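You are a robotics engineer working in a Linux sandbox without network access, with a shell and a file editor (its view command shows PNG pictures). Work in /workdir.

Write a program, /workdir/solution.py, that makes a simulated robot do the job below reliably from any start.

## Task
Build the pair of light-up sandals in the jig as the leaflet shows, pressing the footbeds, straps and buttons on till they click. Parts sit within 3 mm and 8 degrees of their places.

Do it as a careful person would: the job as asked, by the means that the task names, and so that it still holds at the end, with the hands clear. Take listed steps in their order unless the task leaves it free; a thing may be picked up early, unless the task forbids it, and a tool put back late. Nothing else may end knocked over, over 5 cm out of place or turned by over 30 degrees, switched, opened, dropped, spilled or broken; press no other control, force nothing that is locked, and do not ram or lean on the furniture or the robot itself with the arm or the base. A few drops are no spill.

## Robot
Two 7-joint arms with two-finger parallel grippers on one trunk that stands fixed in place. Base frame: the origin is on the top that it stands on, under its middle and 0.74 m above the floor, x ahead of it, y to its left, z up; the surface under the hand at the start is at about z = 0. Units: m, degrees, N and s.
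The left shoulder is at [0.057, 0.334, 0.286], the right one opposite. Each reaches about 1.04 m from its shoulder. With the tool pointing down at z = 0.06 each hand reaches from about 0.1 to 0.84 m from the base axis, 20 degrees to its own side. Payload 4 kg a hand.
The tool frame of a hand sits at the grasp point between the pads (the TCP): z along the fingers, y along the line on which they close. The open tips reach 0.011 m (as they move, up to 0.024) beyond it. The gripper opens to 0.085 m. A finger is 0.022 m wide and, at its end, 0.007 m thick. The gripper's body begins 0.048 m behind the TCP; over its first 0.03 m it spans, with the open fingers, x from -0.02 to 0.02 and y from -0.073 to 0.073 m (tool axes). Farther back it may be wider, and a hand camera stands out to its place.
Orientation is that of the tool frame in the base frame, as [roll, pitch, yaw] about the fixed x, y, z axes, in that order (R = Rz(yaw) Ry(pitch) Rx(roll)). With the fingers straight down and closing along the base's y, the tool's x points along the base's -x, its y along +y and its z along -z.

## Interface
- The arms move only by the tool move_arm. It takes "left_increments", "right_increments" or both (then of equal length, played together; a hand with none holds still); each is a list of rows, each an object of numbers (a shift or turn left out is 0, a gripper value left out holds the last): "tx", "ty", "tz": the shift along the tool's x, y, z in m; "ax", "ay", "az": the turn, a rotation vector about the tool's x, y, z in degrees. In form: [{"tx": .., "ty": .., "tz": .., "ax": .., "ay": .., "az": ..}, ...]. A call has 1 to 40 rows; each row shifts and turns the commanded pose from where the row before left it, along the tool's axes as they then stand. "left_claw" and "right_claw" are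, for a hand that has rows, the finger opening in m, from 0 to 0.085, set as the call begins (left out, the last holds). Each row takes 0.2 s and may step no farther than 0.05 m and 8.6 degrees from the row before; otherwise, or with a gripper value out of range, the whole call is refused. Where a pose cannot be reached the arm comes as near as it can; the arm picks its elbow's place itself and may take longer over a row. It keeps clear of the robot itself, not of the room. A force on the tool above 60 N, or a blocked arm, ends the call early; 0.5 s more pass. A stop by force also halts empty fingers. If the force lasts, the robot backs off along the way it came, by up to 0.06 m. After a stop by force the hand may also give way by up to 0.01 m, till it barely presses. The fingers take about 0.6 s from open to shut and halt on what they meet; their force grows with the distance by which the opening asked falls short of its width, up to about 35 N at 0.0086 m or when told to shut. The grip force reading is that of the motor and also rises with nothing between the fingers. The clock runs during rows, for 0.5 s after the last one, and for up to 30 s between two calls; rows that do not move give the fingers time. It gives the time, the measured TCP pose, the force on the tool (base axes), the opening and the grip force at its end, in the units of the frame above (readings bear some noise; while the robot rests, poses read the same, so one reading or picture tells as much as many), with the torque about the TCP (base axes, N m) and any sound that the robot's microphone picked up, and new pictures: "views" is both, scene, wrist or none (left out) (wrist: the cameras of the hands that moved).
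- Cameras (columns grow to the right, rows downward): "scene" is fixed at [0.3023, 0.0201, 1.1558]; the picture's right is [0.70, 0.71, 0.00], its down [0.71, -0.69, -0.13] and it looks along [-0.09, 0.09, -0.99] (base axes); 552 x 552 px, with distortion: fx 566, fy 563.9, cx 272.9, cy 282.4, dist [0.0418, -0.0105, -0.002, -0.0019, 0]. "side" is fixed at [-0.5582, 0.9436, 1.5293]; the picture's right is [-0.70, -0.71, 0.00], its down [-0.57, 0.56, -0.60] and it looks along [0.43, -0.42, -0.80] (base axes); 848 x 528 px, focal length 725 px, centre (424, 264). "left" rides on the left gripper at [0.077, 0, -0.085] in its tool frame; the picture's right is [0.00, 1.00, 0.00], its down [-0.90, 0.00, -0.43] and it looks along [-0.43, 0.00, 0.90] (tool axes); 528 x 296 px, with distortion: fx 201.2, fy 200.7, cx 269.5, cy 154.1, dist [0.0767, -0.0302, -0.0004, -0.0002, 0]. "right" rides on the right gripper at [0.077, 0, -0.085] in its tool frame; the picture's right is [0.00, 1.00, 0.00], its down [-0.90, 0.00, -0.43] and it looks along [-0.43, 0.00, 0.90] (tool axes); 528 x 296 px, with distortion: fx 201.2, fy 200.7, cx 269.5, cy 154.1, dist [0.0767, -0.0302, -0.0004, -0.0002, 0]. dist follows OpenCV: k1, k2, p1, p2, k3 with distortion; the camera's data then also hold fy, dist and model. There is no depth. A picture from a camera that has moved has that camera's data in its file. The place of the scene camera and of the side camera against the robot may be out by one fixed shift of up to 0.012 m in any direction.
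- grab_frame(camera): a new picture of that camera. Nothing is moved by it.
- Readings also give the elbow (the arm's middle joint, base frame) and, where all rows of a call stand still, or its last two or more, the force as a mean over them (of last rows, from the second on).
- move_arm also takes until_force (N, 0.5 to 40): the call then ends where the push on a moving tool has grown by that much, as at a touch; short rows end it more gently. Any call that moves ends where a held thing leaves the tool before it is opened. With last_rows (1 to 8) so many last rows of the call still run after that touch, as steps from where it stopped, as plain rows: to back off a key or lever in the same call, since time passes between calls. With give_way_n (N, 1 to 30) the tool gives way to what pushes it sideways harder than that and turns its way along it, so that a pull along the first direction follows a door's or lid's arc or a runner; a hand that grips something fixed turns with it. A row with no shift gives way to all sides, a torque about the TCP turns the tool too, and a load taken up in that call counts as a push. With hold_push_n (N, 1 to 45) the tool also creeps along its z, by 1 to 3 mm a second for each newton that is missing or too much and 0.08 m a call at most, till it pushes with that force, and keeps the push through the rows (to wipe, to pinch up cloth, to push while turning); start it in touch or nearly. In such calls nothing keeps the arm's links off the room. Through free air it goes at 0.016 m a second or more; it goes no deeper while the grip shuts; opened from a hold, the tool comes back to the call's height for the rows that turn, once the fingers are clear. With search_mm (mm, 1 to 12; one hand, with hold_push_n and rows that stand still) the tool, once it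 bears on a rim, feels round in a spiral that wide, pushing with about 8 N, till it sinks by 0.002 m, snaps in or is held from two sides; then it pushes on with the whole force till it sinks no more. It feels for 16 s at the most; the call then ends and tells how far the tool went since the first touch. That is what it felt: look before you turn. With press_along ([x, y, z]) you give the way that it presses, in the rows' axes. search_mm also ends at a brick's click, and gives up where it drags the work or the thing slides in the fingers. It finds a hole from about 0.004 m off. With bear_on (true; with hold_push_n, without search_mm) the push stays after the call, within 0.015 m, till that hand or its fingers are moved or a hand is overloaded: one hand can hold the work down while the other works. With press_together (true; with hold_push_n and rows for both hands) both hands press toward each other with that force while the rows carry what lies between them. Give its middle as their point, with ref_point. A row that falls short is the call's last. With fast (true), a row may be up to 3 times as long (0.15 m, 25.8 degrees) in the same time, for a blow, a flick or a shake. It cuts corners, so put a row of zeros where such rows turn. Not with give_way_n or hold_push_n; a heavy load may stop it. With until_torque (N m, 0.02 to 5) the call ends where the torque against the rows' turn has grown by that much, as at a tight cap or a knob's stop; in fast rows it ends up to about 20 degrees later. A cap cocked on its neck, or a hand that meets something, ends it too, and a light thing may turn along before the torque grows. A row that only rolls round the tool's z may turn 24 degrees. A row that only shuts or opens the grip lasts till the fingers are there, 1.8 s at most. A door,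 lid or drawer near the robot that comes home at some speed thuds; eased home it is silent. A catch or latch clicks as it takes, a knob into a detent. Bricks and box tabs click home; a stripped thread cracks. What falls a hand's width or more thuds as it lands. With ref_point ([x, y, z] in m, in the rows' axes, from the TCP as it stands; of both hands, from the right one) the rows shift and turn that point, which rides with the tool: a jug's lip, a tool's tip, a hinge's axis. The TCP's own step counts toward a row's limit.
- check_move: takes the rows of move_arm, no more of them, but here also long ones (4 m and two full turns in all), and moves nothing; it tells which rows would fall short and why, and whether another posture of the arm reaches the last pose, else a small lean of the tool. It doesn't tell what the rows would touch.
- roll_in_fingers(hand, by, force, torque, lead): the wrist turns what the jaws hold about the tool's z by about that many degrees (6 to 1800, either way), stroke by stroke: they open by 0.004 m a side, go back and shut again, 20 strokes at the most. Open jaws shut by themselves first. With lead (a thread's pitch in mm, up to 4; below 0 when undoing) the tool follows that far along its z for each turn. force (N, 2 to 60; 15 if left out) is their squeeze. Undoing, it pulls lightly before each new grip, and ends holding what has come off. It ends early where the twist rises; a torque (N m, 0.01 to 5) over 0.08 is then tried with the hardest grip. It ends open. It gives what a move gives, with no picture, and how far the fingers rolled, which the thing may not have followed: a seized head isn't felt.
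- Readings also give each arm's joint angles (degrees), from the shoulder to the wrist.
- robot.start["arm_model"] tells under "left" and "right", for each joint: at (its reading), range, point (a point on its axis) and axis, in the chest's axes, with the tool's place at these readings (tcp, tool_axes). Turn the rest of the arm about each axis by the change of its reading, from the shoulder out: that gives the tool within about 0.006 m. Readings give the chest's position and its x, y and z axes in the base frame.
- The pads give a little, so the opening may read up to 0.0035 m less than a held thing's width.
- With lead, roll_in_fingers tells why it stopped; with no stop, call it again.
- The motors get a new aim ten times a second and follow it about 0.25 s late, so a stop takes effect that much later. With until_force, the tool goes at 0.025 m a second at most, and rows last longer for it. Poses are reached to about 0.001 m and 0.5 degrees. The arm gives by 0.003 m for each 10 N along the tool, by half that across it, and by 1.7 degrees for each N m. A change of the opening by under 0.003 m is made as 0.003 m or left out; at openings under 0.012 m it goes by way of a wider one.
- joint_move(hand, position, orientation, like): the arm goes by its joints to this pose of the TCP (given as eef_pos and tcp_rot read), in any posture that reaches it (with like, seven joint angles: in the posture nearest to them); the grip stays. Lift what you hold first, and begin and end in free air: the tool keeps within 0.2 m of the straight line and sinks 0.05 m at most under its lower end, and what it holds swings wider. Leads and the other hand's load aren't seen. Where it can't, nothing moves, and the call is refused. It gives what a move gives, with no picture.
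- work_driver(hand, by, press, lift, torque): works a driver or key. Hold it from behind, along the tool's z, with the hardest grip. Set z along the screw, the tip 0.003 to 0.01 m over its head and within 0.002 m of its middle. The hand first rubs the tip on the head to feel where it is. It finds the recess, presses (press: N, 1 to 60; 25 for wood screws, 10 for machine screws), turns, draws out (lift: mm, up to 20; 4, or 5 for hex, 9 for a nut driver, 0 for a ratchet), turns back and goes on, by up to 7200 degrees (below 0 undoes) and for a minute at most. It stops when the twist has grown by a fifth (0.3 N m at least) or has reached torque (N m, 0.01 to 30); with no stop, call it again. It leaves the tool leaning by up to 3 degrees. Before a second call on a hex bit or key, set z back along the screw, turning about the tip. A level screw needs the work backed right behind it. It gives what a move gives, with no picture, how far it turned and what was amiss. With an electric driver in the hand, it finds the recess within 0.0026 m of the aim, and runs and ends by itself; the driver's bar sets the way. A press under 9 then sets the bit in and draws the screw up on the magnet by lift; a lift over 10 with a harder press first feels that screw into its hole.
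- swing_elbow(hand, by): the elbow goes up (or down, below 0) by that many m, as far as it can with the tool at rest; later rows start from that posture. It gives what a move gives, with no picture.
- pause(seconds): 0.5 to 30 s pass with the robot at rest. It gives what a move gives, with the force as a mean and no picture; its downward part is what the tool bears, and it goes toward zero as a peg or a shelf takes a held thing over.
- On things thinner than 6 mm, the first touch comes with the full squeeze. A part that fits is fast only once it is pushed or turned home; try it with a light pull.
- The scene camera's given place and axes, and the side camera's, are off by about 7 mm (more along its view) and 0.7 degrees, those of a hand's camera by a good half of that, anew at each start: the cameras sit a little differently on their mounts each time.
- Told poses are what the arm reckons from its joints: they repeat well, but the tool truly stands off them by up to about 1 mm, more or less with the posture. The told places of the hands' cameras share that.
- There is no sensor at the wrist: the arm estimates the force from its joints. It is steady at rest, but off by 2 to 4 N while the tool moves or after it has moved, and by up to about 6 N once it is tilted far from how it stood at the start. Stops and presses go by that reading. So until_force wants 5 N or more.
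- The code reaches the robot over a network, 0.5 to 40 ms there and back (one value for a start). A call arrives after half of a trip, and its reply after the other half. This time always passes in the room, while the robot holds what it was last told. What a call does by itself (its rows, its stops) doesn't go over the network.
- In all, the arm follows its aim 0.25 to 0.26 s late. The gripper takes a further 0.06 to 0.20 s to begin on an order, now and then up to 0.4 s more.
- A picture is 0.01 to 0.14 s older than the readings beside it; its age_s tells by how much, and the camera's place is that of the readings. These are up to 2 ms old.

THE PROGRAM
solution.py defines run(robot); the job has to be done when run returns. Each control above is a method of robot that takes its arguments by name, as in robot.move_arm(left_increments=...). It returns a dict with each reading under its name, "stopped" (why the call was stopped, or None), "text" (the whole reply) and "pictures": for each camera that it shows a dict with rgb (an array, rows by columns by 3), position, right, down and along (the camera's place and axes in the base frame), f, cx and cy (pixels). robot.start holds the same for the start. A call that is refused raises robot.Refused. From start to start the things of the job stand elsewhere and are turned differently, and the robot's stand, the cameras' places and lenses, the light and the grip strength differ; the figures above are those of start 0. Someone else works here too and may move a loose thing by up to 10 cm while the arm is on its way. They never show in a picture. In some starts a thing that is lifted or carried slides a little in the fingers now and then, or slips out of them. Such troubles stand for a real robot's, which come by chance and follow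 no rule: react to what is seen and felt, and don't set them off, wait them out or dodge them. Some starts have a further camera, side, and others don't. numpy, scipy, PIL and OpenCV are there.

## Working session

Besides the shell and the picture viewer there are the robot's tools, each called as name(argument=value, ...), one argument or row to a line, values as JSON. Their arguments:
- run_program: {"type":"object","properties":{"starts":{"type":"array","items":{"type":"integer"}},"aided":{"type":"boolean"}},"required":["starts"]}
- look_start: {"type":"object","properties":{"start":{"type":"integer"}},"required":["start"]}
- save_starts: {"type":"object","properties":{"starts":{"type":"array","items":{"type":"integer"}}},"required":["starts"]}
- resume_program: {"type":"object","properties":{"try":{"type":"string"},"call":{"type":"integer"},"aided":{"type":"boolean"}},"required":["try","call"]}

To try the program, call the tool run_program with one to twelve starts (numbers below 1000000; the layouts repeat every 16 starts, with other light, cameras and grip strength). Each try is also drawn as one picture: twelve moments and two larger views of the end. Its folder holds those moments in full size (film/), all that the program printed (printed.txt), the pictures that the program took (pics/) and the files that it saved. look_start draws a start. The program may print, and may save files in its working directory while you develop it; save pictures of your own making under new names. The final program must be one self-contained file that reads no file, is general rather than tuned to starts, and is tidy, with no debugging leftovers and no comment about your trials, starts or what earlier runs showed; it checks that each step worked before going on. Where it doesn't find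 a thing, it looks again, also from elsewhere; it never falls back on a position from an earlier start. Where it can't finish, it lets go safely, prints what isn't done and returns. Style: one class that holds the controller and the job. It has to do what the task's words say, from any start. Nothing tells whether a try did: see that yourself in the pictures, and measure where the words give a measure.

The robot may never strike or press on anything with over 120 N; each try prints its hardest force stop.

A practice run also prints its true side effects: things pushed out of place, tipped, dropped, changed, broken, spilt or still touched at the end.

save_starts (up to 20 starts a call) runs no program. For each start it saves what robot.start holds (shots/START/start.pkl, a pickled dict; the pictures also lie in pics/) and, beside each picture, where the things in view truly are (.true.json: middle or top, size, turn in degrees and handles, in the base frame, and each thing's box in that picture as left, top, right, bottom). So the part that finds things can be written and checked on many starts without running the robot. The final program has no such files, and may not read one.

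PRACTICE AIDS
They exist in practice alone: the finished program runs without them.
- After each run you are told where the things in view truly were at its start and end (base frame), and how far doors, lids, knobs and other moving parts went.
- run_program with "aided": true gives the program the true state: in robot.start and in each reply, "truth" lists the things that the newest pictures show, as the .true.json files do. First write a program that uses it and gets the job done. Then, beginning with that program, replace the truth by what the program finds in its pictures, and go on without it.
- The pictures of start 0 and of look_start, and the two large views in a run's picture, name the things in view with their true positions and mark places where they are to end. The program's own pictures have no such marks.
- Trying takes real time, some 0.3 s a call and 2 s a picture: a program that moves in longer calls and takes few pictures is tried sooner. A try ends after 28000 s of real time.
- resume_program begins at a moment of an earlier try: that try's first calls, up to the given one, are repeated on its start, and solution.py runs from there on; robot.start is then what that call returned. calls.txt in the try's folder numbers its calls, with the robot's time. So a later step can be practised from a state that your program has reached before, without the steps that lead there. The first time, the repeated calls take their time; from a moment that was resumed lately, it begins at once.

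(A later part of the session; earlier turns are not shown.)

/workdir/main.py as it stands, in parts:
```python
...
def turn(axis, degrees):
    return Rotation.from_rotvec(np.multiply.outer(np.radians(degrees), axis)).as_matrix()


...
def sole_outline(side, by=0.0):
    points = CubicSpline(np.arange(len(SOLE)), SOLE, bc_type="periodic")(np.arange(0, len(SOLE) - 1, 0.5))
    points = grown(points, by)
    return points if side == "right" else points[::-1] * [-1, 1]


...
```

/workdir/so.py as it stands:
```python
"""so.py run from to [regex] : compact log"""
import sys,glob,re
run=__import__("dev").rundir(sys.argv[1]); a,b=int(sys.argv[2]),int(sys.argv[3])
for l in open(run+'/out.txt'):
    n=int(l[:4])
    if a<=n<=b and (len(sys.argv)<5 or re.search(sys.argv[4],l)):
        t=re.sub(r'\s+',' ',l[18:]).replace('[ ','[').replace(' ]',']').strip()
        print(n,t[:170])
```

```bash
cd /workdir; cat tmp/tr.py; cat fv.py; ./py tmp/tr.py 19_26 "light module" 160 260 | head -60
```

```text
"""tr.py run name from to: truth of things with that name, when they change; with the tool"""
import sys,dev,main,numpy as np
run,name,a,b=sys.argv[1],sys.argv[2],int(sys.argv[3]),int(sys.argv[4])
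L=dev.records(dev.rundir(run)+'/log.pkl'); seen=set(); last=None
for i,(nm,kw,out) in enumerate(L):
    if isinstance(out,str) or not a<=i<=b: continue
    if 'left_eef_pos' in out: last=out
    for t in out.get('truth') or []:
        if name in str(t.get('name')):
            key=(t['name'],tuple(t['centre']),t['yaw'],t['tilt'])
            if key in seen: continue
            seen.add(key); h=min(('left','right'),key=lambda h:np.linalg.norm(np.array(last[h+'_eef_pos'])-t['centre'])) if last else 'left'
            rel=main.Rotation.from_euler('xyz',last[h+'_tcp_rot'],degrees=True).inv().apply(np.array(t['centre'])-last[h+'_eef_pos'])*1e3 if last else 0
            print(i,nm[:5],'t%.0f'%last['time'] if last else '',t['name'],(np.array(t['centre'])*1e3).round().astype(int),'yaw',t['yaw'],'tilt',t['tilt'],t['foot_top_z'],'in tool',np.round(rel).astype(int) if np.linalg.norm(rel)<90 else '-',str(out.get('stopped') or '')[:50],out.get('heard') or '')
"""fv.py run call [call...] : overlays of the fits made at these calls"""
import sys,glob,pickle,cv2,types,numpy as np,dev,tools,main
from main import *
run=dev.rundir(sys.argv[1]); F=dev.records(run+'/fits.pkl'); c=Cobbler.__new__(Cobbler); ims=[]
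opts=[a for a in sys.argv[2:] if '=' in a]; o=dict(a.split('=') for a in opts)
L=dev.records(run+'/log.pkl')
for n in [int(a) for a in sys.argv[2:] if '=' not in a]:
    fs=[f for f in F if f['n']==n]; rgb=L[n][2]['pictures'][L[n][1]['camera']]['rgb'].astype(np.float32)
    if not fs: ims.append(cv2.resize(rgb.astype(np.uint8),None,fx=1.5,fy=1.5)); continue
    v=dict(fs[0]['view'],rgb=rgb); sc=float(o.get('s',1.5)); half=(396/sc,222/sc)
    things=[] if 'raw' in o else [(f['model'],f['pose']) for f in fs]
    im=dev.overlay(c,v,things,centre=None if sc==1.5 else fs[int(o.get('c',0))*(len(fs)>1)]['pose'][:3,3],half=half,scale=sc,others=[*v['hiders'],*fs[-1]['others']])
    cv2.putText(im,f"{n} "+' '.join(f"{f['who']} {f['q']:.2f}" for f in fs),(5,15),0,0.5,(255,255,0)); ims.append(im[:444,:792])
tools.save('a',tools.grid(ims,min(2,len(ims))))
160 grab_  light module [217  81 117] yaw 0.0 tilt 0 [0.113, 0.121] in tool 0  
160 grab_  light module [ 124 -491    4] yaw -15.0 tilt 0 [0.0, 0.009] in tool 0  
161 joint t357 light module [218 -76 114] yaw -90.0 tilt 0 [0.11, 0.119] in tool [ 1  0 24]  
163 move_ t359 light module [219 -77  37] yaw -90.0 tilt 0 [0.032, 0.041] in tool [ 0  0 23]  
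165 move_ t360 light module [220 -77  32] yaw -90.0 tilt 0 [0.028, 0.037] in tool [ 0  0 24]  
166 move_ t360 light module [220 -77  30] yaw -90.0 tilt 1 [0.026, 0.034] in tool [ 0  0 23]  
167 move_ t361 light module [220 -77  29] yaw -90.0 tilt 0 [0.024, 0.033] in tool [ 0  0 23]  
168 move_ t362 light module [219 -78  28] yaw -90.0 tilt 0 [0.023, 0.032] in tool [ 1  0 23]  
169 move_ t363 light module [220 -77  25] yaw -90.0 tilt 0 [0.02, 0.029] in tool [ 0  0 23]  
170 move_ t364 light module [220 -77  20] yaw -90.0 tilt 0 [0.015, 0.024] in tool [ 0  0 29]  
171 move_ t366 light module [218 -77  23] yaw -90.0 tilt 1 [0.018, 0.028] in tool -  
173 move_ t370 light module [218 -77  22] yaw -90.0 tilt 1 [0.018, 0.027] in tool [ 3  1 29] stopped in row 9 (left hand): the force on the too 
176 move_ t373 light module [218 -77  22] yaw -90.0 tilt 0 [0.018, 0.027] in tool [ 3  0 29]  
177 move_ t375 light module [218 -76  22] yaw -90.0 tilt 1 [0.018, 0.027] in tool -  
192 move_ t423 light module [219 -76  19] yaw -90.0 tilt 0 [0.015, 0.023] in tool [ 1  1 29] stopped in row 10 (right hand): the force on the t 
193 move_ t424 light module [219 -76  19] yaw -90.0 tilt 1 [0.014, 0.023] in tool [ 1  1 28]  
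194 move_ t424 light module [219 -76  18] yaw -90.0 tilt 0 [0.014, 0.023] in tool [ 1  1 28]  
208 move_ t449 light module [ 124 -491   14] yaw -15.0 tilt 0 [0.01, 0.019] in tool [ 7  1 22]  
209 move_ t452 light module [ 125 -490  116] yaw -15.0 tilt 0 [0.112, 0.121] in tool [ 6  0 23]  
210 joint t457 light module [ 333 -401  146] yaw 32.0 tilt 3 [0.141, 0.151] in tool [ 6  1 22]  
211 joint t461 light module [337  49 114] yaw 90.0 tilt 0 [0.11, 0.119] in tool [ 6  0 22]  
213 move_ t463 light module [337  49  29] yaw 90.0 tilt 0 [0.025, 0.033] in tool [ 7  1 22]  
214 move_ t466 light module [337  49   4] yaw 90.0 tilt 0 [0.0, 0.009] in tool [ 7  0 22] stopped in row 11 (right hand): the force on the t 
225 move_ t494 light module [337  50   5] yaw 90.0 tilt 1 [0.0, 0.009] in tool [ 0  0 23]  
227 move_ t497 light module [337  50  14] yaw 90.0 tilt 1 [0.01, 0.019] in tool [ 0  0 24]  
228 move_ t499 light module [337  50 117] yaw 90.0 tilt 1 [0.112, 0.122] in tool [ 0  0 23]  
230 joint t501 light module [ 219 -184  114] yaw 90.0 tilt 1 [0.109, 0.118] in tool [ 0  0 23]  
232 move_ t504 light module [ 219 -184   37] yaw 90.0 tilt 1 [0.032, 0.041] in tool [ 0  0 23]  
234 move_ t504 light module [ 219 -183   32] yaw 90.0 tilt 1 [0.027, 0.036] in tool [ 1  0 23]  
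235 move_ t505 light module [ 219 -184   31] yaw 90.0 tilt 1 [0.026, 0.035] in tool [ 0  0 23]  
236 move_ t506 light module [ 219 -184   29] yaw 91.0 tilt 1 [0.025, 0.034] in tool [ 0  0 23]  
237 move_ t506 light module [ 220 -184   27] yaw 91.0 tilt 1 [0.022, 0.031] in tool [ 0  0 23]  
238 move_ t507 light module [ 219 -184   26] yaw 90.0 tilt 1 [0.021, 0.03] in tool [ 1  0 23]  
239 move_ t509 light module [ 219 -184   19] yaw 92.0 tilt 0 [0.015, 0.024] in tool [ 0  0 29]  
240 move_ t511 light module [ 214 -182   25] yaw 90.0 tilt 3 [0.019, 0.03] in tool -  
242 move_ t516 light module [ 215 -182   24] yaw 90.0 tilt 1 [0.019, 0.028] in tool [ 5  2 28] stopped in row 10 (left hand): the force on the to 
243 move_ t516 light module [ 215 -182   23] yaw 90.0 tilt 1 [0.019, 0.028] in tool [ 5  2 29]  
```

```bash
cd /workdir; python3 so.py 19_26 180 270 | cut -c1-140
```

```text
181 > travel right [234.64 -72.53 114.04] yaw 30 lean 25
181 > travel left [304.6 444.01 450.] yaw -155 lean 0
185 > travel right [204.63 -72.53 114.04] yaw 150 lean 25
188 > travel right [220.44 -77.38 142.94] yaw 180 lean 0
190 > press_from_above
191 press_from_above r z83.2 err [0.06 -0.02 -0.14] F [0.9, 2.2, -0.8] w14.7 g 0.1
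192 press_from_above r z47.7 err [0. 0. 0.] F [0.9, 1.8, 2.1] w14.7 g 0.1 {'stopped': "stopped in row 10 (right hand): the force on the tool
193 push r z46.6 err [-0.1 0.3 0.9] F [-0.4, 1.5, 9.2] w14.7 g 0.0
194 push r z45.9 err [0. 0.1 2.2] F [-0.3, 1.1, 8.3] w14.7 g 0.2
195 push r z45.5 err [0. 0.3 3.8] F [-0.6, 0.6, 11.7] w14.7 g 0.1
196 push r z46.1 err [0. 0.1 1.1] F [0.7, 1.8, 5.7] w14.7 g 0.1
197 rise r z132.8 err [0.1 -0.1 -0.32] F [1.4, 1.8, -0.7] w14.7 g 0.0
197 > install ==== right light module
197 > pick [124.64 -491.58] 165 worth 0.39
197 > travel right [123.66 -495.32 136.83] yaw -105 lean 26
200 hover r z136.8 err [-0.16 -0.08 -0.03] F [-0.1, 1.1, 0.1] w25.6 g 0.0
202 pick r z49.5 err [0.15 0.78 0.12] F [0.4, 3.5, 3.2] w25.6 g 0.1
203 fit look_closely q0.46 d [-0.05 -0.67 -0.] [0. 0. -0.37] at [124.86 -491.2 -0.] 164.8
204 pick r z49.5 err [-0.15 0.13 0.12] F [0.0, 1.5, 0.6] w25.6 g 0.0
205 pick r z26.8 err [-0.05 0.23 -0.03] F [0.1, 1.3, 0.2] w25.6 g 0.1
206 grasp r z26.8 err [-0.05 0.23 -0.03] F [0.0, 1.3, 0.3] w20.0 g 40.6
207 grasp r z26.8 err [-0.05 0.23 -0.03] F [0.2, 1.2, 0.3] w20.0 g 40.9
208 pick r z36.8 err [-0.15 0.43 -0.03] F [1.4, 1.5, -1.8] w20.0 g 41.0
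209 rise r z139.1 err [-0.05 0.53 0.3] F [0.9, 3.5, 0.0] w20.0 g 41.1
209 > set_aside
209 > travel right [340.78 49.1 136.8] yaw -0 lean 26
213 put_down r z51.3 err [-0.18 0.5 -0.5] F [2.1, 1.4, 0.2] w20.0 g 40.9
214 put_down r z26.6 err [0. 0. 0.] F [0.2, 2.0, 0.9] w20.0 g 40.4 {'stopped': "stopped in row 11 (right hand): the force on the tool change
215 let_go r z26.5 err [0. 0. -0.1] F [0.2, 2.2, 0.5] w25.6 g 0.1
216 rise r z133.1 err [0. -0.1 0.25] F [2.4, 0.2, -1.6] w25.6 g 0.0
216 > pick [337.13 49.1] -90 worth 1.00
216 > travel left [337.13 49.1 138.02] yaw 180 lean 0
216 > travel right [329.9 -330.1 450.] yaw 180 lean 0
219 hover l z137.6 err [-0.33 0.1 -0.42] F [0.5, 0.5, -0.5] w25.9 g 0.0
221 pick l z48.8 err [-0.05 -0.2 0.23] F [1.3, -1.3, 0.9] w25.9 g 0.0
222 fit look_closely q0.82 d [-0.21 0.64 -0.] [-0. 0. -0.15] at [337.3 49.11 -0.] -90.3
223 pick l z48.7 err [-0.4 0.49 0.13] F [0.9, -0.8, 1.2] w25.9 g 0.1
224 pick l z27.7 err [-0.3 0.19 -0.32] F [-0.8, -1.4, 2.6] w25.9 g 0.1
225 grasp l z27.7 err [-0.4 0.39 -0.32] F [-0.8, -1.3, 3.2] w20.0 g 40.2
226 grasp l z27.7 err [-0.4 0.39 -0.32] F [-0.8, -1.3, 3.1] w20.0 g 39.6
227 pick l z37.8 err [-0.4 0.49 -0.22] F [-1.0, -0.5, 1.9] w20.0 g 40.4
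228 rise l z140.5 err [-0.2 0.39 0.5] F [-0.6, -0.9, -0.3] w20.0 g 39.7
229 fit see_load q0.54 d [-0. 0.4 -0.01] [-0.05 -0. -0.] at [337.9 49.5 112.79] -90.5
229 > place
229 > travel left [219.05 -184.05 137.71] yaw -180 lean 0
231 fit see_load q0.53 d [-0. 0. -0.01] [-0.03 -0. 0.] at [220. -183.79 109.48] -89.9
231 fit see_support q0.74 d [-0.69 -0.94 -0.02] [-0.01 -0. 0.25] at [275.54 -183.23 10.28] -89.6
232 place l z60.1 err [0.5 -0.48 0.1] F [0.2, -0.3, 2.3] w20.0 g 39.6
233 fit see_support q0.68 d [0.33 1.03 -0.04] [-0.01 0. -0.14] at [276.57 -183.55 10.24] -89.7
233 > enter home z 43.0
234 enter l z55.1 err [0.26 0.4 -0.28] F [-0.6, 1.0, 1.7] w20.0 g 39.7
235 sink l z54.0 err [-0.36 -0.07 0.22] F [0.7, 0.2, 1.3] w20.0 g 39.8
236 sink l z52.5 err [-0.27 -0.45 0.32] F [0.8, 0.5, 1.8] w20.0 g 39.8
237 sink l z50.2 err [0.15 -0.05 -0.38] F [0.5, 0.2, 2.5] w20.0 g 39.7
238 sink l z49.3 err [0.28 -0.24 0.32] F [0.1, -0.5, 3.3] w20.0 g 39.6
239 let_go l z48.4 err [0.18 -0.04 -0.58] F [0.2, -0.4, 2.7] w25.6 g 0.0
240 rise l z134.6 err [-0.22 -0.04 0.45] F [-0.5, -1.9, 0.7] w25.9 g 0.1
240 > press_from_above
241 press_from_above l z83.7 err [-0.09 -0.02 0.28] F [-0.3, -0.1, 2.2] w14.7 g 0.1
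242 press_from_above l z52.0 err [0. 0. 0.] F [-0.3, 0.5, 2.0] w14.7 g 0.3 {'stopped': "stopped in row 10 (left hand): the force on the tool
243 push l z51.8 err [-0. -0.1 1.8] F [-0.5, 1.2, 3.7] w14.7 g 0.4
244 push l z51.4 err [0.1 -0.1 3.4] F [-0.8, 2.1, 6.9] w15.2 g 1.0
245 push l z51.8 err [0.2 0. 0.9] F [-0.3, 0.9, 3.3] w14.7 g 1.0
246 rise l z133.8 err [0.4 0.4 0.75] F [0.0, -1.0, 0.5] w14.7 g 0.1
246 NOTE light module for the right sandal: it doesn't sit in its seat
246 > search
246 > travel left [218.48 -190.35 195.33] yaw 180 lean 0
248 > travel left [200.45 -182.22 114.04] yaw 180 lean 25
250 > travel left [226.44 -197.22 114.04] yaw -60 lean 25
254 > travel right [232.78 -190.88 114.04] yaw -30 lean 25
254 > travel left [304.6 444.01 450.] yaw -155 lean 0
257 > travel right [217.78 -164.89 114.04] yaw 90 lean 25
260 > travel left [219.99 -183.78 142.94] yaw -180 lean 0
260 > travel right [329.9 -330.1 450.] yaw 180 lean 0
263 > press_from_above
264 press_from_above l z83.6 err [0.21 -0.12 0.18] F [0.9, 0.3, 3.0] w14.7 g 0.0
265 press_from_above l z52.4 err [0. 0. 0.] F [-0.7, 0.2, 4.9] w14.7 g 0.1 {'stopped': "stopped in row 9 (left hand): the force on the tool 
266 push l z52.2 err [0.1 0.2 1.8] F [-1.8, 0.1, 6.7] w14.7 g 0.6
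267 push l z51.5 err [0.1 -0.3 3.1] F [-1.4, 1.7, 10.0] w15.2 g 1.3
268 push l z51.8 err [0.2 -0. 0.8] F [-1.4, 0.2, 6.3] w14.7 g 0.1
269 rise l z133.3 err [0.8 0.4 -0.22] F [-1.6, -2.1, 2.3] w14.7 g 0.1
269 > pick [214.97 -181.62] -91 worth 2.00
269 NOTE light module for the right sandal: no hand can get at it
269 > search
269 > travel left [247.62 -158.85 195.27] yaw -120 lean 0
```

```bash
cd /workdir; ./py tmp/tr.py 19_26 "right outsole" 225 270 | head -30;  ./py tmp/tr.py 19_26 "left outsole" 160 200 | head -30; ./py tmp/tr.py 19_39 "" 138 152 | grep -E "light|outsole" | head -40; python3 so.py 19_39 136 151
```

```text
225 move_ t494 right outsole [ 276 -183   19] yaw -90.0 tilt 0 [0.01, 0.028] in tool -  
238 move_ t507 right outsole [ 276 -183   19] yaw -89.0 tilt 0 [0.01, 0.028] in tool [-56   1  31]  
239 move_ t509 right outsole [ 275 -183   19] yaw -89.0 tilt 0 [0.01, 0.028] in tool [-56   1  30]  
240 move_ t511 right outsole [ 271 -182   22] yaw -90.0 tilt 3 [0.009, 0.036] in tool -  
242 move_ t516 right outsole [ 271 -183   22] yaw -91.0 tilt 1 [0.012, 0.033] in tool [-51   1  30] stopped in row 10 (left hand): the force on the to 
246 move_ t520 right outsole [ 271 -182   23] yaw -91.0 tilt 1 [0.012, 0.034] in tool -  
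269 move_ t578 right outsole [ 271 -183   23] yaw -91.0 tilt 1 [0.012, 0.034] in tool -  
160 grab_  left outsole [276 -77  19] yaw -90.0 tilt 0 [0.01, 0.028] in tool 0  
171 move_ t366 left outsole [274 -77  22] yaw -90.0 tilt 1 [0.011, 0.033] in tool -  
173 move_ t370 left outsole [274 -77  21] yaw -90.0 tilt 1 [0.011, 0.031] in tool [-53   0  30] stopped in row 9 (left hand): the force on the too 
192 move_ t423 left outsole [275 -77  19] yaw -90.0 tilt 0 [0.01, 0.028] in tool [-55   1  29] stopped in row 10 (right hand): the force on the t 
193 move_ t424 left outsole [275 -77  18] yaw -90.0 tilt 0 [0.009, 0.027] in tool [-55   0  29]  
195 move_ t425 left outsole [275 -77  17] yaw -90.0 tilt 0 [0.008, 0.026] in tool [-55   0  28]  
138 grab_  left outsole [226 -27  19] yaw -90.0 tilt 0 [0.01, 0.028] in tool 0  
138 grab_  light module [171 -27  36] yaw -90.0 tilt 0 [0.032, 0.041] in tool 0  
138 grab_  right outsole [ 226 -133   19] yaw -90.0 tilt 0 [0.01, 0.028] in tool 0  
138 grab_  light module [ 389 -518    4] yaw -107.0 tilt 0 [0.0, 0.009] in tool 0  
139 move_ t338 light module [171 -27  32] yaw -90.0 tilt 0 [0.027, 0.036] in tool [ 2  0 23]  
140 move_ t339 light module [171 -27  30] yaw -90.0 tilt 0 [0.026, 0.034] in tool [ 2  0 23]  
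141 move_ t339 light module [171 -27  29] yaw -90.0 tilt 0 [0.024, 0.033] in tool [ 2  0 23]  
142 move_ t340 light module [171 -27  28] yaw -90.0 tilt 0 [0.023, 0.032] in tool [ 1  1 23]  
143 move_ t341 light module [171 -27  27] yaw -90.0 tilt 0 [0.022, 0.031] in tool [ 1  1 23]  
144 move_ t342 light module [170 -27  19] yaw -89.0 tilt 0 [0.015, 0.024] in tool [ 0  1 30]  
145 move_ t344 left outsole [218 -29  23] yaw -90.0 tilt 4 [0.009, 0.037] in tool -  
145 move_ t344 light module [162 -29  25] yaw -90.0 tilt 4 [0.02, 0.031] in tool -  
147 move_ t349 left outsole [218 -29  23] yaw -90.0 tilt 0 [0.014, 0.032] in tool [49  2 29] stopped in row 10 (right hand): the force on the t 
147 move_ t349 light module [162 -29  24] yaw -90.0 tilt 0 [0.02, 0.028] in tool [-7  2 28] stopped in row 10 (right hand): the force on the t 
149 move_ t350 light module [162 -29  23] yaw -90.0 tilt 0 [0.019, 0.027] in tool [-8  3 29]  
136 fit see_load q0.76 d [0.01 0.02 -0.01] [0.08 0. 0.] at [169.16 -27.08 110.39] 90.0
136 fit see_support q1.00 d [0.04 1.06 -0.06] [0. 0. 0.06] at [226.52 -26.59 10.08] -89.9
137 place r z59.8 err [-0.23 -0.08 -0.11] F [0.1, 0.1, -0.1] w20.0 g 29.6
138 fit see_support q1.00 d [0.03 -0.11 0.13] [0. 0. -0.02] at [226.41 -26.63 10.21] -89.9
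138 > enter home z 43.0
139 enter r z55.0 err [-0.22 -0.27 -0.44] F [0.3, 0.7, 1.3] w20.0 g 29.6
140 sink r z53.4 err [-0.45 -0.12 -0.44] F [0.3, 1.2, 1.6] w20.0 g 29.6
141 sink r z52.2 err [-0.55 -0.1 -0.04] F [-0.1, 1.8, 1.4] w20.0 g 29.3
142 sink r z51.0 err [0.02 0.12 0.36] F [-0.7, 1.4, 0.9] w20.0 g 29.9
143 sink r z50.1 err [-0.19 0.56 1.06] F [-1.3, 0.0, 4.7] w20.0 g 28.9
144 let_go r z48.9 err [-0.09 0.46 -0.14] F [-0.4, 0.9, 1.5] w25.5 g 0.1
145 rise r z133.9 err [-0.49 0.26 -0.15] F [-1.4, -0.6, -2.0] w26.0 g 0.0
145 > press_from_above
146 press_from_above r z83.4 err [-0.31 0.11 0.01] F [-1.1, 1.0, 0.6] w14.7 g 0.1
147 press_from_above r z52.4 err [0. 0. 0.] F [-0.5, 0.2, 2.1] w15.2 g 0.1 {'stopped': "stopped in row 10 (right hand): the force on the tool changed by as much as was asked;
148 push r z52.1 err [0.2 0.2 1.7] F [-2.6, -0.4, 5.2] w15.2 g 0.3
149 push r z51.6 err [0.3 0.5 3.2] F [-0.8, -0.6, 9.0] w15.2 g 0.8
150 push r z52.0 err [0.3 0.4 0.9] F [-0.4, -0.3, 4.2] w15.2 g 0.7
151 rise r z133.6 err [0.3 0.2 0.29] F [1.1, 0.9, -1.0] w14.7 g 0.0
151 NOTE light module for the left sandal: it doesn't sit in its seat
151 > search
151 > travel right [164.83 -19.74 195.3] yaw 0 lean 0
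```

```bash
cd /workdir; ./py fv.py 19_26 247 249 251 256 raw=1
```

```text
Traceback (most recent call last):
  File "/workdir/fv.py", line 8, in <module>
    fs=[f for f in F if f['n']==n]; rgb=L[n][2]['pictures'][L[n][1]['camera']]['rgb'].astype(np.float32)
                                                            ~~~~~~~^^^^^^^^^^
KeyError: 'camera'
```

```bash
cd /workdir; for s in 30 33; do grep -n "60 N" runs/019_start$s/out.txt | head -2 | cut -c1-420; done; python3 so.py 19_30 138 160 | cut -c1-150; echo; python3 so.py 19_33 175 196 | cut -c1-150
```

```text
198: 182  381.2 r 410      let_go r z50.4 err [0. 0. 0.] F [-0.3, -1.5, 3.9] w25.9 g 0.0 {'stopped': 'stopped in row 1 (right hand): the force on the tool passed its limit at 60 N (the readings are from after the stop); the commanded pose is now the measured one', 'stops so far': '1, the hardest at 60 N', 'stopped in row 1 (right hand)': 'the force on the tool passed its limit at 60 N (the readings are from after the
199: 183  383.3 r 413      rise r z133.9 err [0.   0.1  0.09] F [0.0, 0.4, 1.0] w25.9 g 0.0 {'stops so far': '1, the hardest at 60 N'}
231: 216  431.6 r 486      let_go r z50.1 err [0. 0. 0.] F [-0.1, 1.9, 2.5] w26.0 g 0.1 {'stopped': 'stopped in row 1 (right hand): the force on the tool passed its limit at 60 N (the readings are from after the stop); the commanded pose is now the measured one', 'stops so far': '1, the hardest at 60 N', 'stopped in row 1 (right hand)': 'the force on the tool passed its limit at 60 N (the readings are from after the 
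232: 217  433.7 r 489      rise r z133.4 err [-0.4   0.3  -0.43] F [0.1, 0.4, -0.4] w26.0 g 0.1 {'stops so far': '1, the hardest at 60 N'}
138 push l z46.2 err [-0.19 0.16 2.79] F [0.5, 2.2, 7.9] w15.7 g 1.3
139 push l z45.8 err [-0.09 -0.04 4.39] F [0.1, 2.9, 11.8] w16.0 g 2.1
140 push l z46.3 err [-0.09 -0.04 1.] F [0.9, 1.8, 5.4] w16.0 g 2.3
141 rise l z133.0 err [-0.29 0.66 0.2] F [1.7, 0.4, 0.3] w14.8 g 0.0
141 > install ==== right light module
141 > pick [129.75 -439.96] 147 worth 0.47
141 > travel right [132.84 -442. 136.49] yaw 147 lean 26
141 > travel left [304.8 443.81 450.] yaw -155 lean 0
144 hover r z136.1 err [0.06 0.6 -0.39] F [0.9, 0.5, 1.1] w32.8 g 0.0
146 pick r z49.1 err [-0.72 0.33 0.06] F [0.3, 1.2, 0.9] w32.8 g 0.1
147 fit look_closely q0.87 d [-0.19 0.17 -0.] [-0. 0. -0.66] at [130.4 -440.63 -0.] 145.9
148 pick r z49.1 err [0.03 -0.19 0.06] F [-0.1, 0.1, 0.2] w32.8 g 0.1
149 pick r z26.4 err [-0.57 0.41 -0.09] F [0.5, 0.4, 0.9] w32.8 g 0.0
150 grasp r z26.4 err [-0.57 0.31 -0.09] F [0.6, 0.3, 1.2] w26.8 g 37.8
151 grasp r z26.4 err [-0.57 0.31 -0.09] F [0.6, 0.3, 1.2] w26.8 g 37.9
152 pick r z35.9 err [-0.57 0.41 -0.59] F [0.6, -0.5, 0.0] w26.8 g 37.9
153 rise r z138.9 err [-0.57 0.31 -0.02] F [0.9, 0.9, -0.3] w26.8 g 37.5
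153 > set_aside
153 > travel right [336.13 -157.92 136.4] yaw -90 lean 26
156 put_down r z50.7 err [-0.43 0.12 -0.7] F [0.1, 0.1, 1.9] w26.8 g 37.5
157 put_down r z26.3 err [0. 0. 0.] F [1.8, -0.8, 2.9] w26.8 g 37.6 {'stopped': "stopped in row 11 (right hand): the force on the tool changed by as m
158 let_go r z26.3 err [0. 0. 0.] F [1.8, -0.8, 2.4] w32.8 g 0.1
159 rise r z132.0 err [0.2 -0.4 0.44] F [-0.5, 0.1, 1.5] w32.8 g 0.1
159 > pick [336.13 -160.97] -90 worth 1.00
159 > travel right [336.13 -160.97 138.02] yaw 0 lean 0

175 push r z46.0 err [-0.35 0.32 3.1] F [-0.9, -1.1, 5.2] w15.2 g 0.5
176 push r z46.2 err [-0.35 0.32 0.7] F [-0.6, -0.5, 2.8] w14.8 g 0.7
177 rise r z132.7 err [-0.15 0.52 -0.18] F [0.1, 0.0, -0.1] w14.8 g 0.1
177 > install ==== right light module
177 > pick [263.67 -426.26] 152 worth 0.30
177 > travel right [268.31 -428.69 136.6] yaw -28 lean 14
179 hover r z136.0 err [0.29 -0.11 -0.6] F [1.2, -0.3, -0.1] w32.8 g 0.0
181 pick r z49.1 err [-0.2 0.24 -0.05] F [0.2, -0.3, 0.3] w32.8 g 0.1
182 fit look_closely q0.53 d [0.73 -0.47 0.] [-0. -0. 1.31] at [263.8 -423.75 0.] 152.5
183 pick r z49.2 err [0.55 -0.43 0.05] F [-0.6, -0.2, 0.2] w32.8 g 0.0
184 pick r z26.7 err [0.35 -0.13 0.1] F [0.7, 0.9, 0.2] w32.8 g 0.0
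185 grasp r z26.7 err [0.55 -0.23 0.1] F [0.1, 1.0, 0.6] w26.8 g 29.0
186 grasp r z26.7 err [0.45 -0.23 0.1] F [0.1, 0.9, 0.6] w26.8 g 29.0
187 pick r z36.4 err [0.25 -0.13 -0.2] F [0.6, -0.3, -1.1] w26.8 g 29.1
188 rise r z138.5 err [-0.35 -0.23 0.06] F [1.4, 0.5, -0.4] w26.8 g 29.1
188 > set_aside
188 > travel right [400.1 -115.52 136.7] yaw -45 lean 14
191 put_down r z51.5 err [-0. 0.32 -0.2] F [-0.6, 0.2, 1.5] w26.8 g 28.4
192 put_down r z26.3 err [0. 0. 0.] F [0.3, -0.3, 1.1] w26.8 g 29.0 {'stopped': "stopped in row 11 (right hand): the force on the tool changed by as m
193 let_go r z26.3 err [0.1 0.1 0.] F [0.6, 0.0, 0.5] w32.8 g 0.1
194 rise r z133.1 err [0.1 -0.4 -0.05] F [1.3, -0.6, -0.7] w32.8 g 0.0
194 > pick [396.04 -111.46] 135 worth 1.00
194 > travel right [396.04 -111.46 138.02] yaw 45 lean 0
196 hover r z137.8 err [-0.24 -0.34 -0.22] F [-0.9, -0.1, 0.3] w26.0 g 0.2
```

```bash
cd /workdir; cat > tmp/a.py <<'E'
from main import *
r=np.float32(sole_outline('right',-8.75))
for y0,w,name in((-56.6,20,'light'),(-11.1,12,'shank'),(41.5,34,'cushion')):
  for extra in (0,1.5,3,6):
    half=(w+extra)/2+0.35+7.7
    print(name,extra,[round(min(cv2.pointPolygonTest(r,(s*half,y0+off+t*10.6),True) for s in(-1,1) for t in(-1,0,1)),1) for off in(-4,-2,0,2,4,6)])
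for extra in (0,1.5,6):
    half=(34+extra)/2+8.05
    print('cushion yaw',extra,[round(min(cv2.pointPolygonTest(r,tuple((turn(Z,yaw)@[s*half,t*10.6,0])[:2]+[0,41.5]),True) for s in(-1,1) for t in(-1,0,1)),1) for yaw in range(0,180,15)])
E
./py tmp/a.py; for s in 26 28 29 30 32 33 39 40; do grep -E "let_go . z(4[6-9]|5[0-2])" runs/019_start$s/out.txt | cut -c1-125; done
```

```text
light 0 [-0.9, 0.4, 1.4, 2.4, 3.1, 2.9]
light 1.5 [-1.5, -0.3, 0.7, 1.7, 2.4, 2.2]
light 3 [-2.1, -0.9, 0.1, 1.0, 1.7, 1.5]
light 6 [-3.2, -2.2, -1.2, -0.4, 0.2, 0.0]
shank 0 [5.3, 5.5, 5.9, 6.4, 7.0, 7.6]
shank 1.5 [4.6, 4.7, 5.1, 5.7, 6.3, 6.9]
shank 3 [3.8, 4.0, 4.4, 5.0, 5.6, 6.2]
shank 6 [2.3, 2.5, 3.0, 3.6, 4.1, 4.7]
cushion 0 [4.3, 4.7, 4.9, 4.6, 3.9, 3.2]
cushion 1.5 [3.5, 4.0, 4.2, 3.8, 3.2, 2.5]
cushion 3 [2.8, 3.2, 3.4, 3.1, 2.5, 1.8]
cushion 6 [1.4, 1.7, 1.9, 1.6, 1.1, 0.4]
cushion yaw 0 [4.9, 3.2, 3.3, 4.8, 6.2, 6.8, 7.4, 8.3, 7.0, 4.8, 3.2, 3.4]
cushion yaw 1.5 [4.2, 2.5, 2.7, 4.2, 5.5, 6.2, 6.8, 7.7, 6.4, 4.2, 2.5, 2.6]
cushion yaw 6 [1.9, 0.3, 0.7, 2.4, 3.5, 4.1, 4.7, 5.8, 4.8, 2.5, 0.6, 0.5]
 170  364.0 r 397      let_go l z49.1 err [ 0.31  0.2  -0.19] F [-2.0, -0.8, 1.5] w25.6 g 0.1 
 239  508.7 r 521      let_go l z48.4 err [ 0.18 -0.04 -0.58] F [0.2, -0.4, 2.7] w25.6 g 0.0 
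 180  428.8 r 462      let_go l z51.2 err [ 0.65 -0.02  0.94] F [-0.2, -0.4, 2.4] w25.5 g 0.1 
 227  511.5 r 538      let_go r z50.2 err [ 0.48 -0.04  0.54] F [1.3, 0.1, 2.4] w26.0 g 0.0 
 276  596.4 r 608      let_go l z50.0 err [-0.14  0.46  0.12] F [0.5, -0.3, -0.1] w17.7 g 0.0 
 326  688.3 r 681      let_go l z49.6 err [-0.16  0.17  0.  ] F [-0.3, -0.5, -1.0] w17.7 g 0.2 
 355  730.9 r 717      let_go l z49.0 err [-0.41  0.6   0.16] F [0.8, -0.2, -0.1] w40.3 g 0.1 
 385  783.2 r 762      let_go r z49.1 err [-0.04  0.19  0.45] F [1.4, -0.6, 2.4] w40.3 g 0.0 
 421  826.9 r 820      let_go r z48.6 err [-0.04  0.02 -0.5 ] F [2.0, 0.0, 1.1] w53.3 g 0.0 
 451  867.5 r 867      let_go l z49.1 err [ 0.21  0.45 -0.3 ] F [0.5, -1.1, 0.5] w53.3 g 0.0 
 169  421.1 r 442      let_go r z49.1 err [ 0.31 -0.07  0.09] F [-1.3, 0.6, 0.8] w25.7 g 0.0 
 218  497.2 r 507      let_go r z49.3 err [ 0.41 -0.14 -0.08] F [-0.8, 0.1, -0.7] w26.0 g 0.1 
 291  654.5 r 618      let_go r z49.5 err [-0.23 -0.07  0.13] F [-0.5, -0.3, 1.1] w18.0 g 0.1 
 367  807.5 r 734      let_go r z50.0 err [-0.25  0.09 -0.16] F [-0.4, -0.2, 1.3] w17.7 g 0.1 
 396  850.7 r 776      let_go r z48.2 err [-0.21  0.24 -0.2 ] F [-0.2, 0.7, 0.0] w39.6 g 0.1 
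 425  889.2 r 816      let_go r z49.8 err [-0.55  0.28  1.59] F [-1.0, 1.6, 0.4] w40.5 g 0.0 
 481 1001.3 r 952      let_go l z50.0 err [-0.18  0.09  0.5 ] F [0.7, 1.2, 1.9] w53.2 g 0.0 
 511 1052.1 r 996      let_go r z49.7 err [ 0.  -0.1 -0.3] F [0.3, 0.3, 0.6] w53.2 g 0.1 
 738 1425.0 r1358    let_go r z47.2 err [-0.05 -0.23 -0.26] F [-0.8, 0.3, 1.0] w63.6 g 0.1 
 133  289.0 r 323      let_go l z50.2 err [0.11 0.46 0.54] F [0.5, 1.7, 2.6] w25.9 g 0.1 
 182  381.2 r 410      let_go r z50.4 err [0. 0. 0.] F [-0.3, -1.5, 3.9] w25.9 g 0.0 {'stopped': 'stopped in row 1 (right han
 213  437.0 r 462      let_go l z49.2 err [-0.32  0.3  -0.39] F [0.5, 0.3, 2.3] w17.6 g 0.0 {'stops so far': '1, the hardest 
 260  520.8 r 528      let_go r z49.7 err [-0.32 -0.27 -0.01] F [0.6, 1.5, 1.4] w17.6 g 0.0 {'stops so far': '1, the hardest 
 311  599.3 r 601      let_go r z48.2 err [-0.26 -0.46 -0.07] F [0.4, 1.0, 2.9] w40.3 g 0.0 {'stops so far': '1, the hardest 
 341  640.6 r 639      let_go r z48.5 err [-0.31 -0.1   0.05] F [-0.5, -0.6, 0.9] w40.0 g 0.1 {'stops so far': '1, the hardes
 379  706.5 r 695      let_go l z49.2 err [-0.1  -0.61 -0.4 ] F [1.4, 1.3, 0.8] w53.3 g 0.1 {'stops so far': '1, the hardest 
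 410  756.5 r 742      let_go r z50.5 err [-0.08  0.22  0.5 ] F [-0.4, 0.0, 1.1] w53.3 g 0.0 {'stops so far': '1, the hardest
 163  364.7 r 415      let_go r z50.8 err [-0.04  0.35  1.3 ] F [1.2, 0.6, 4.6] w25.5 g 0.1 
 192  404.1 r 460      let_go r z50.9 err [0.34 0.05 1.19] F [0.2, -0.7, 4.2] w25.9 g 0.1 
 241  494.2 r 538      let_go r z50.2 err [0.27 0.09 0.19] F [0.3, -0.7, 1.9] w17.5 g 0.1 
 270  533.0 r 573      let_go r z50.0 err [ 0.03 -0.23  0.21] F [-0.4, -0.6, 2.4] w17.5 g 0.2 
 319  625.5 r 652      let_go l z50.4 err [-0.21  0.13  1.44] F [1.6, 0.5, -1.6] w40.3 g 0.1 
 348  664.7 r 686      let_go l z49.2 err [-0.11  0.11  0.08] F [-0.1, -0.1, 0.6] w40.3 g 0.1 
 385  725.8 r 743      let_go r z50.0 err [0.19 0.29 0.  ] F [0.0, -0.5, 0.9] w52.8 g 0.1 
 427  790.3 r 814      let_go l z49.8 err [-0.11 -0.34  1.  ] F [0.6, 0.6, 0.9] w52.8 g 0.0 {'heard': 'snap'}
 585 1027.9 r1085    let_go r z46.7 err [ 0.31  0.13 -0.76] F [-0.6, 0.1, 1.3] w63.3 g 0.0 
 170  353.3 r 405      let_go r z48.1 err [-0.32  0.56 -0.95] F [-0.1, -0.1, -0.2] w25.6 g 0.0 
 216  431.6 r 486      let_go r z50.1 err [0. 0. 0.] F [-0.1, 1.9, 2.5] w26.0 g 0.1 {'stopped': 'stopped in row 1 (right hand
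 246  485.2 r 533      let_go l z49.0 err [-0.21 -0.19 -0.64] F [-0.3, 1.2, 2.2] w18.0 g 0.1 {'stops so far': '1, the hardest
 300  599.4 r 655      let_go l z50.0 err [-0.09  0.2   0.21] F [0.8, -0.2, -0.1] w18.0 g 0.1 {'stops so far': '1, the hardes
 352  687.6 r 728      let_go l z49.0 err [-0.37 -0.23  0.42] F [1.0, 1.6, 2.3] w40.8 g 0.1 {'stops so far': '1, the hardest 
 382  741.3 r 773      let_go r z48.5 err [-0.16 -0.28 -0.17] F [-0.3, 0.1, 0.6] w40.8 g 0.1 {'stops so far': '1, the hardest
 419  789.6 r 827      let_go l z49.2 err [0.37 0.18 0.1 ] F [0.9, 2.7, 3.4] w53.2 g 0.2 {'stops so far': '1, the hardest at 
 448  831.1 r 876      let_go l z48.7 err [ 0.12 -0.45 -0.1 ] F [1.7, 0.7, 2.5] w53.2 g 0.2 {'stops so far': '1, the hardest 
 144  342.2 r 387      let_go r z48.9 err [-0.09  0.46 -0.14] F [-0.4, 0.9, 1.5] w25.5 g 0.1 
 322  792.3 r 757      let_go l z48.9 err [-0.19 -0.22  0.06] F [-1.4, -0.2, 0.2] w25.5 g 0.1 
 192  478.1 r 496      let_go l z51.3 err [-0.19 -0.06  1.58] F [0.5, 0.9, 5.1] w26.0 g 0.1 
 222  521.9 r 532      let_go l z50.2 err [-0.49  0.15  0.25] F [-0.5, 2.5, 3.8] w26.0 g 0.0 
 251  563.7 r 568      let_go l z51.8 err [0.03 0.25 1.46] F [0.0, 1.7, 0.7] w17.5 g 0.1 
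 298  635.5 r 623      let_go l z49.2 err [-0.02  0.02 -0.17] F [-0.7, 2.2, 1.4] w17.5 g 0.1 
 327  677.2 r 660      let_go l z48.7 err [-0.14 -0.13  0.1 ] F [0.3, 1.1, 1.0] w40.5 g 0.0 
 359  732.6 r 704      let_go r z48.9 err [-0.1   0.5  -0.29] F [1.5, 0.6, 0.2] w40.5 g 0.0 
 395  779.4 r 760      let_go r z49.7 err [ 0.04 -0.12  0.4 ] F [1.2, 1.6, 0.6] w53.2 g 0.0 
 425  817.6 r 807      let_go r z50.7 err [ 0.29 -0.22  2.7 ] F [-0.5, 1.5, 0.7] w53.2 g 0.1 
```

```bash
cd /workdir; python3 so.py 19_28 640 740 '>|NOTE' | cut -c1-120 | head -70; cat tmp/why.py; cat tmp/stock.py; ls runs/019_start28/state_*
```

```text
650 > install ==== right heel strap
650 > pick [233.46 -469.6] -113 worth 0.43
651 > travel left [220.19 -459.84 164.15] yaw 67 lean 26
656 > travel left [220.19 -459.84 164.15] yaw -113 lean 26
659 NOTE heel strap for the right sandal: no hand can get at it
659 > search
659 > travel right [291.78 -443.7 189.03] yaw -150 lean 15
659 > travel left [304.8 444.11 450.] yaw -155 lean 0
663 > travel left [227.8 -441.33 120.92] yaw -90 lean 15
663 > travel right [330.1 -330. 450.] yaw 180 lean 0
664 > travel left [201.65 -448.33 120.92] yaw -60 lean 15
664 > travel right [253.96 -448.33 120.92] yaw -120 lean 15
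664 > travel left [304.8 444.11 450.] yaw -155 lean 0
667 > travel right [242.77 -467.71 129.06] yaw 60 lean 25
670 > travel left [212.84 -467.71 129.06] yaw 120 lean 25
670 > travel right [330.1 -330. 450.] yaw 180 lean 0
675 > travel right [273.11 -467.48 120.92] yaw -150 lean 15
675 > travel left [304.8 444.11 450.] yaw -155 lean 0
679 > pick [231.66 -468.58] -113 worth 0.47
680 > travel left [218.39 -458.82 164.15] yaw -113 lean 26
680 > travel right [330.1 -330. 450.] yaw 180 lean 0
688 > travel left [218.39 -458.82 164.15] yaw 67 lean 26
691 NOTE heel strap for the right sandal: no hand can get at it
691 > search
691 > travel left [220.4 -394.56 189.01] yaw -60 lean 15
694 > pick [233.92 -468.47] -113 worth 0.14
695 > travel left [220.64 -458.71 164.15] yaw 67 lean 26
696 > travel left [220.64 -458.71 164.15] yaw -113 lean 26
700 NOTE heel strap for the right sandal: no hand can get at it
700 > search
700 > travel right [216.55 -387.47 189.] yaw -90 lean 15
700 > travel left [304.8 444.11 450.] yaw -155 lean 0
704 > travel right [278.52 -471.33 120.92] yaw -150 lean 15
706 > travel left [207.06 -452.18 120.92] yaw -60 lean 15
706 > travel right [330.1 -330. 450.] yaw 180 lean 0
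708 > travel right [259.14 -482.52 129.06] yaw 30 lean 25
708 > travel left [304.8 444.11 450.] yaw -155 lean 0
712 > travel right [248.19 -471.56 129.06] yaw 60 lean 25
714 > pick [231.25 -468.57] -113 worth 0.49
715 > travel left [218.02 -458.77 164.15] yaw -113 lean 26
715 > travel right [330.1 -330. 450.] yaw 180 lean 0
719 > travel left [218.02 -458.77 164.15] yaw 67 lean 26
722 NOTE heel strap for the right sandal: no hand can get at it
722 > search
722 > travel right [247.42 -441.37 196.13] yaw 120 lean 0
722 > travel left [304.8 444.11 450.] yaw -155 lean 0
722 > travel left [330.1 330. 450.] yaw 180 lean 0
726 > pick [232.36 -468.25] -113 worth 0.24
727 > travel left [219.22 -458.32 164.15] yaw -113 lean 26
727 > travel right [330.1 -330. 450.] yaw 180 lean 0
733 > travel left [219.22 -458.32 164.15] yaw 67 lean 26
736 NOTE heel strap for the right sandal: no hand can get at it
736 > search
736 > travel left [220.32 -424.56 189.03] yaw -60 lean 15
739 > travel right [246.48 -417.55 189.03] yaw -90 lean 15
739 > travel left [304.8 444.11 450.] yaw -155 lean 0
import sys,dev,main,numpy as np,pickle,time
from main import *
run,n=sys.argv[1],int(sys.argv[2]); name=sys.argv[3]; P=np.array([float(sys.argv[4]),float(sys.argv[5]),0])/1000; yaw=float(sys.argv[6])
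c=dev.offline(run,n); kind=c.kinds[name]; pose=frame(P,yaw=yaw)
print('jig',c.jig[:3,3])
for p in c.loose:
    if length(p['pose'][:3,3]-P)<0.2: print(p['kind']['name'],p['pose'][:2,3]*1e3,heading(p['pose']))
dots=c.obstacles([p for p in c.loose if length(p['pose'][:3,3]-P)>0.01],P)
for dd,lab in ((dots,'with neighbours'),(dots[:0],'alone')):
 for f in (c.fitting_holds,c.fetching_holds):
  t0=time.time(); H=list(f(kind,pose,dd)); print(lab,f.__name__,len(H),'%.2f s'%(time.time()-t0))
  for hand in SIDES if H else []:
    costs,_=c.rank(hand,[[raised(t,LIFT),t] for _,t,_ in H],np.array([w for *_,w in H])+0.006)
    c2,_=c.rank(hand,[[t] for _,t,_ in H],np.array([w for *_,w in H])+0.006)
    for (k,t,w),a,b in zip(H,costs,c2):
        if np.isfinite(b): print(hand,'w',w,'z',t[:3,2].round(2),'x',t[:3,0].round(2),'%.1f | %.1f %.1f'%(k,a,b))
import sys,dev,main,numpy as np
from main import *
run,n=sys.argv[1],int(sys.argv[2])
c=dev.offline(run,n)
for p in sorted(c.loose,key=lambda p:p['kind']['name']): print('%-14s'%p['kind']['name'],(p['pose'][:2,3]*1e3).round(),round(heading(p['pose'])),'%.2f'%p['worth'])
print('jig',c.jig[:3,3]*1e3,heading(c.jig),'leaflet',(inv(c.jig)@c.leaflet)[:2,3]*1e3,heading(inv(c.jig)@c.leaflet))
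runs/019_start28/state_100.pkl
runs/019_start28/state_136.pkl
runs/019_start28/state_187.pkl
runs/019_start28/state_234.pkl
runs/019_start28/state_283.pkl
runs/019_start28/state_333.pkl
runs/019_start28/state_362.pkl
runs/019_start28/state_392.pkl
runs/019_start28/state_422.pkl
runs/019_start28/state_452.pkl
runs/019_start28/state_503.pkl
runs/019_start28/state_536.pkl
runs/019_start28/state_586.pkl
runs/019_start28/state_618.pkl
runs/019_start28/state_65.pkl
runs/019_start28/state_650.pkl
```

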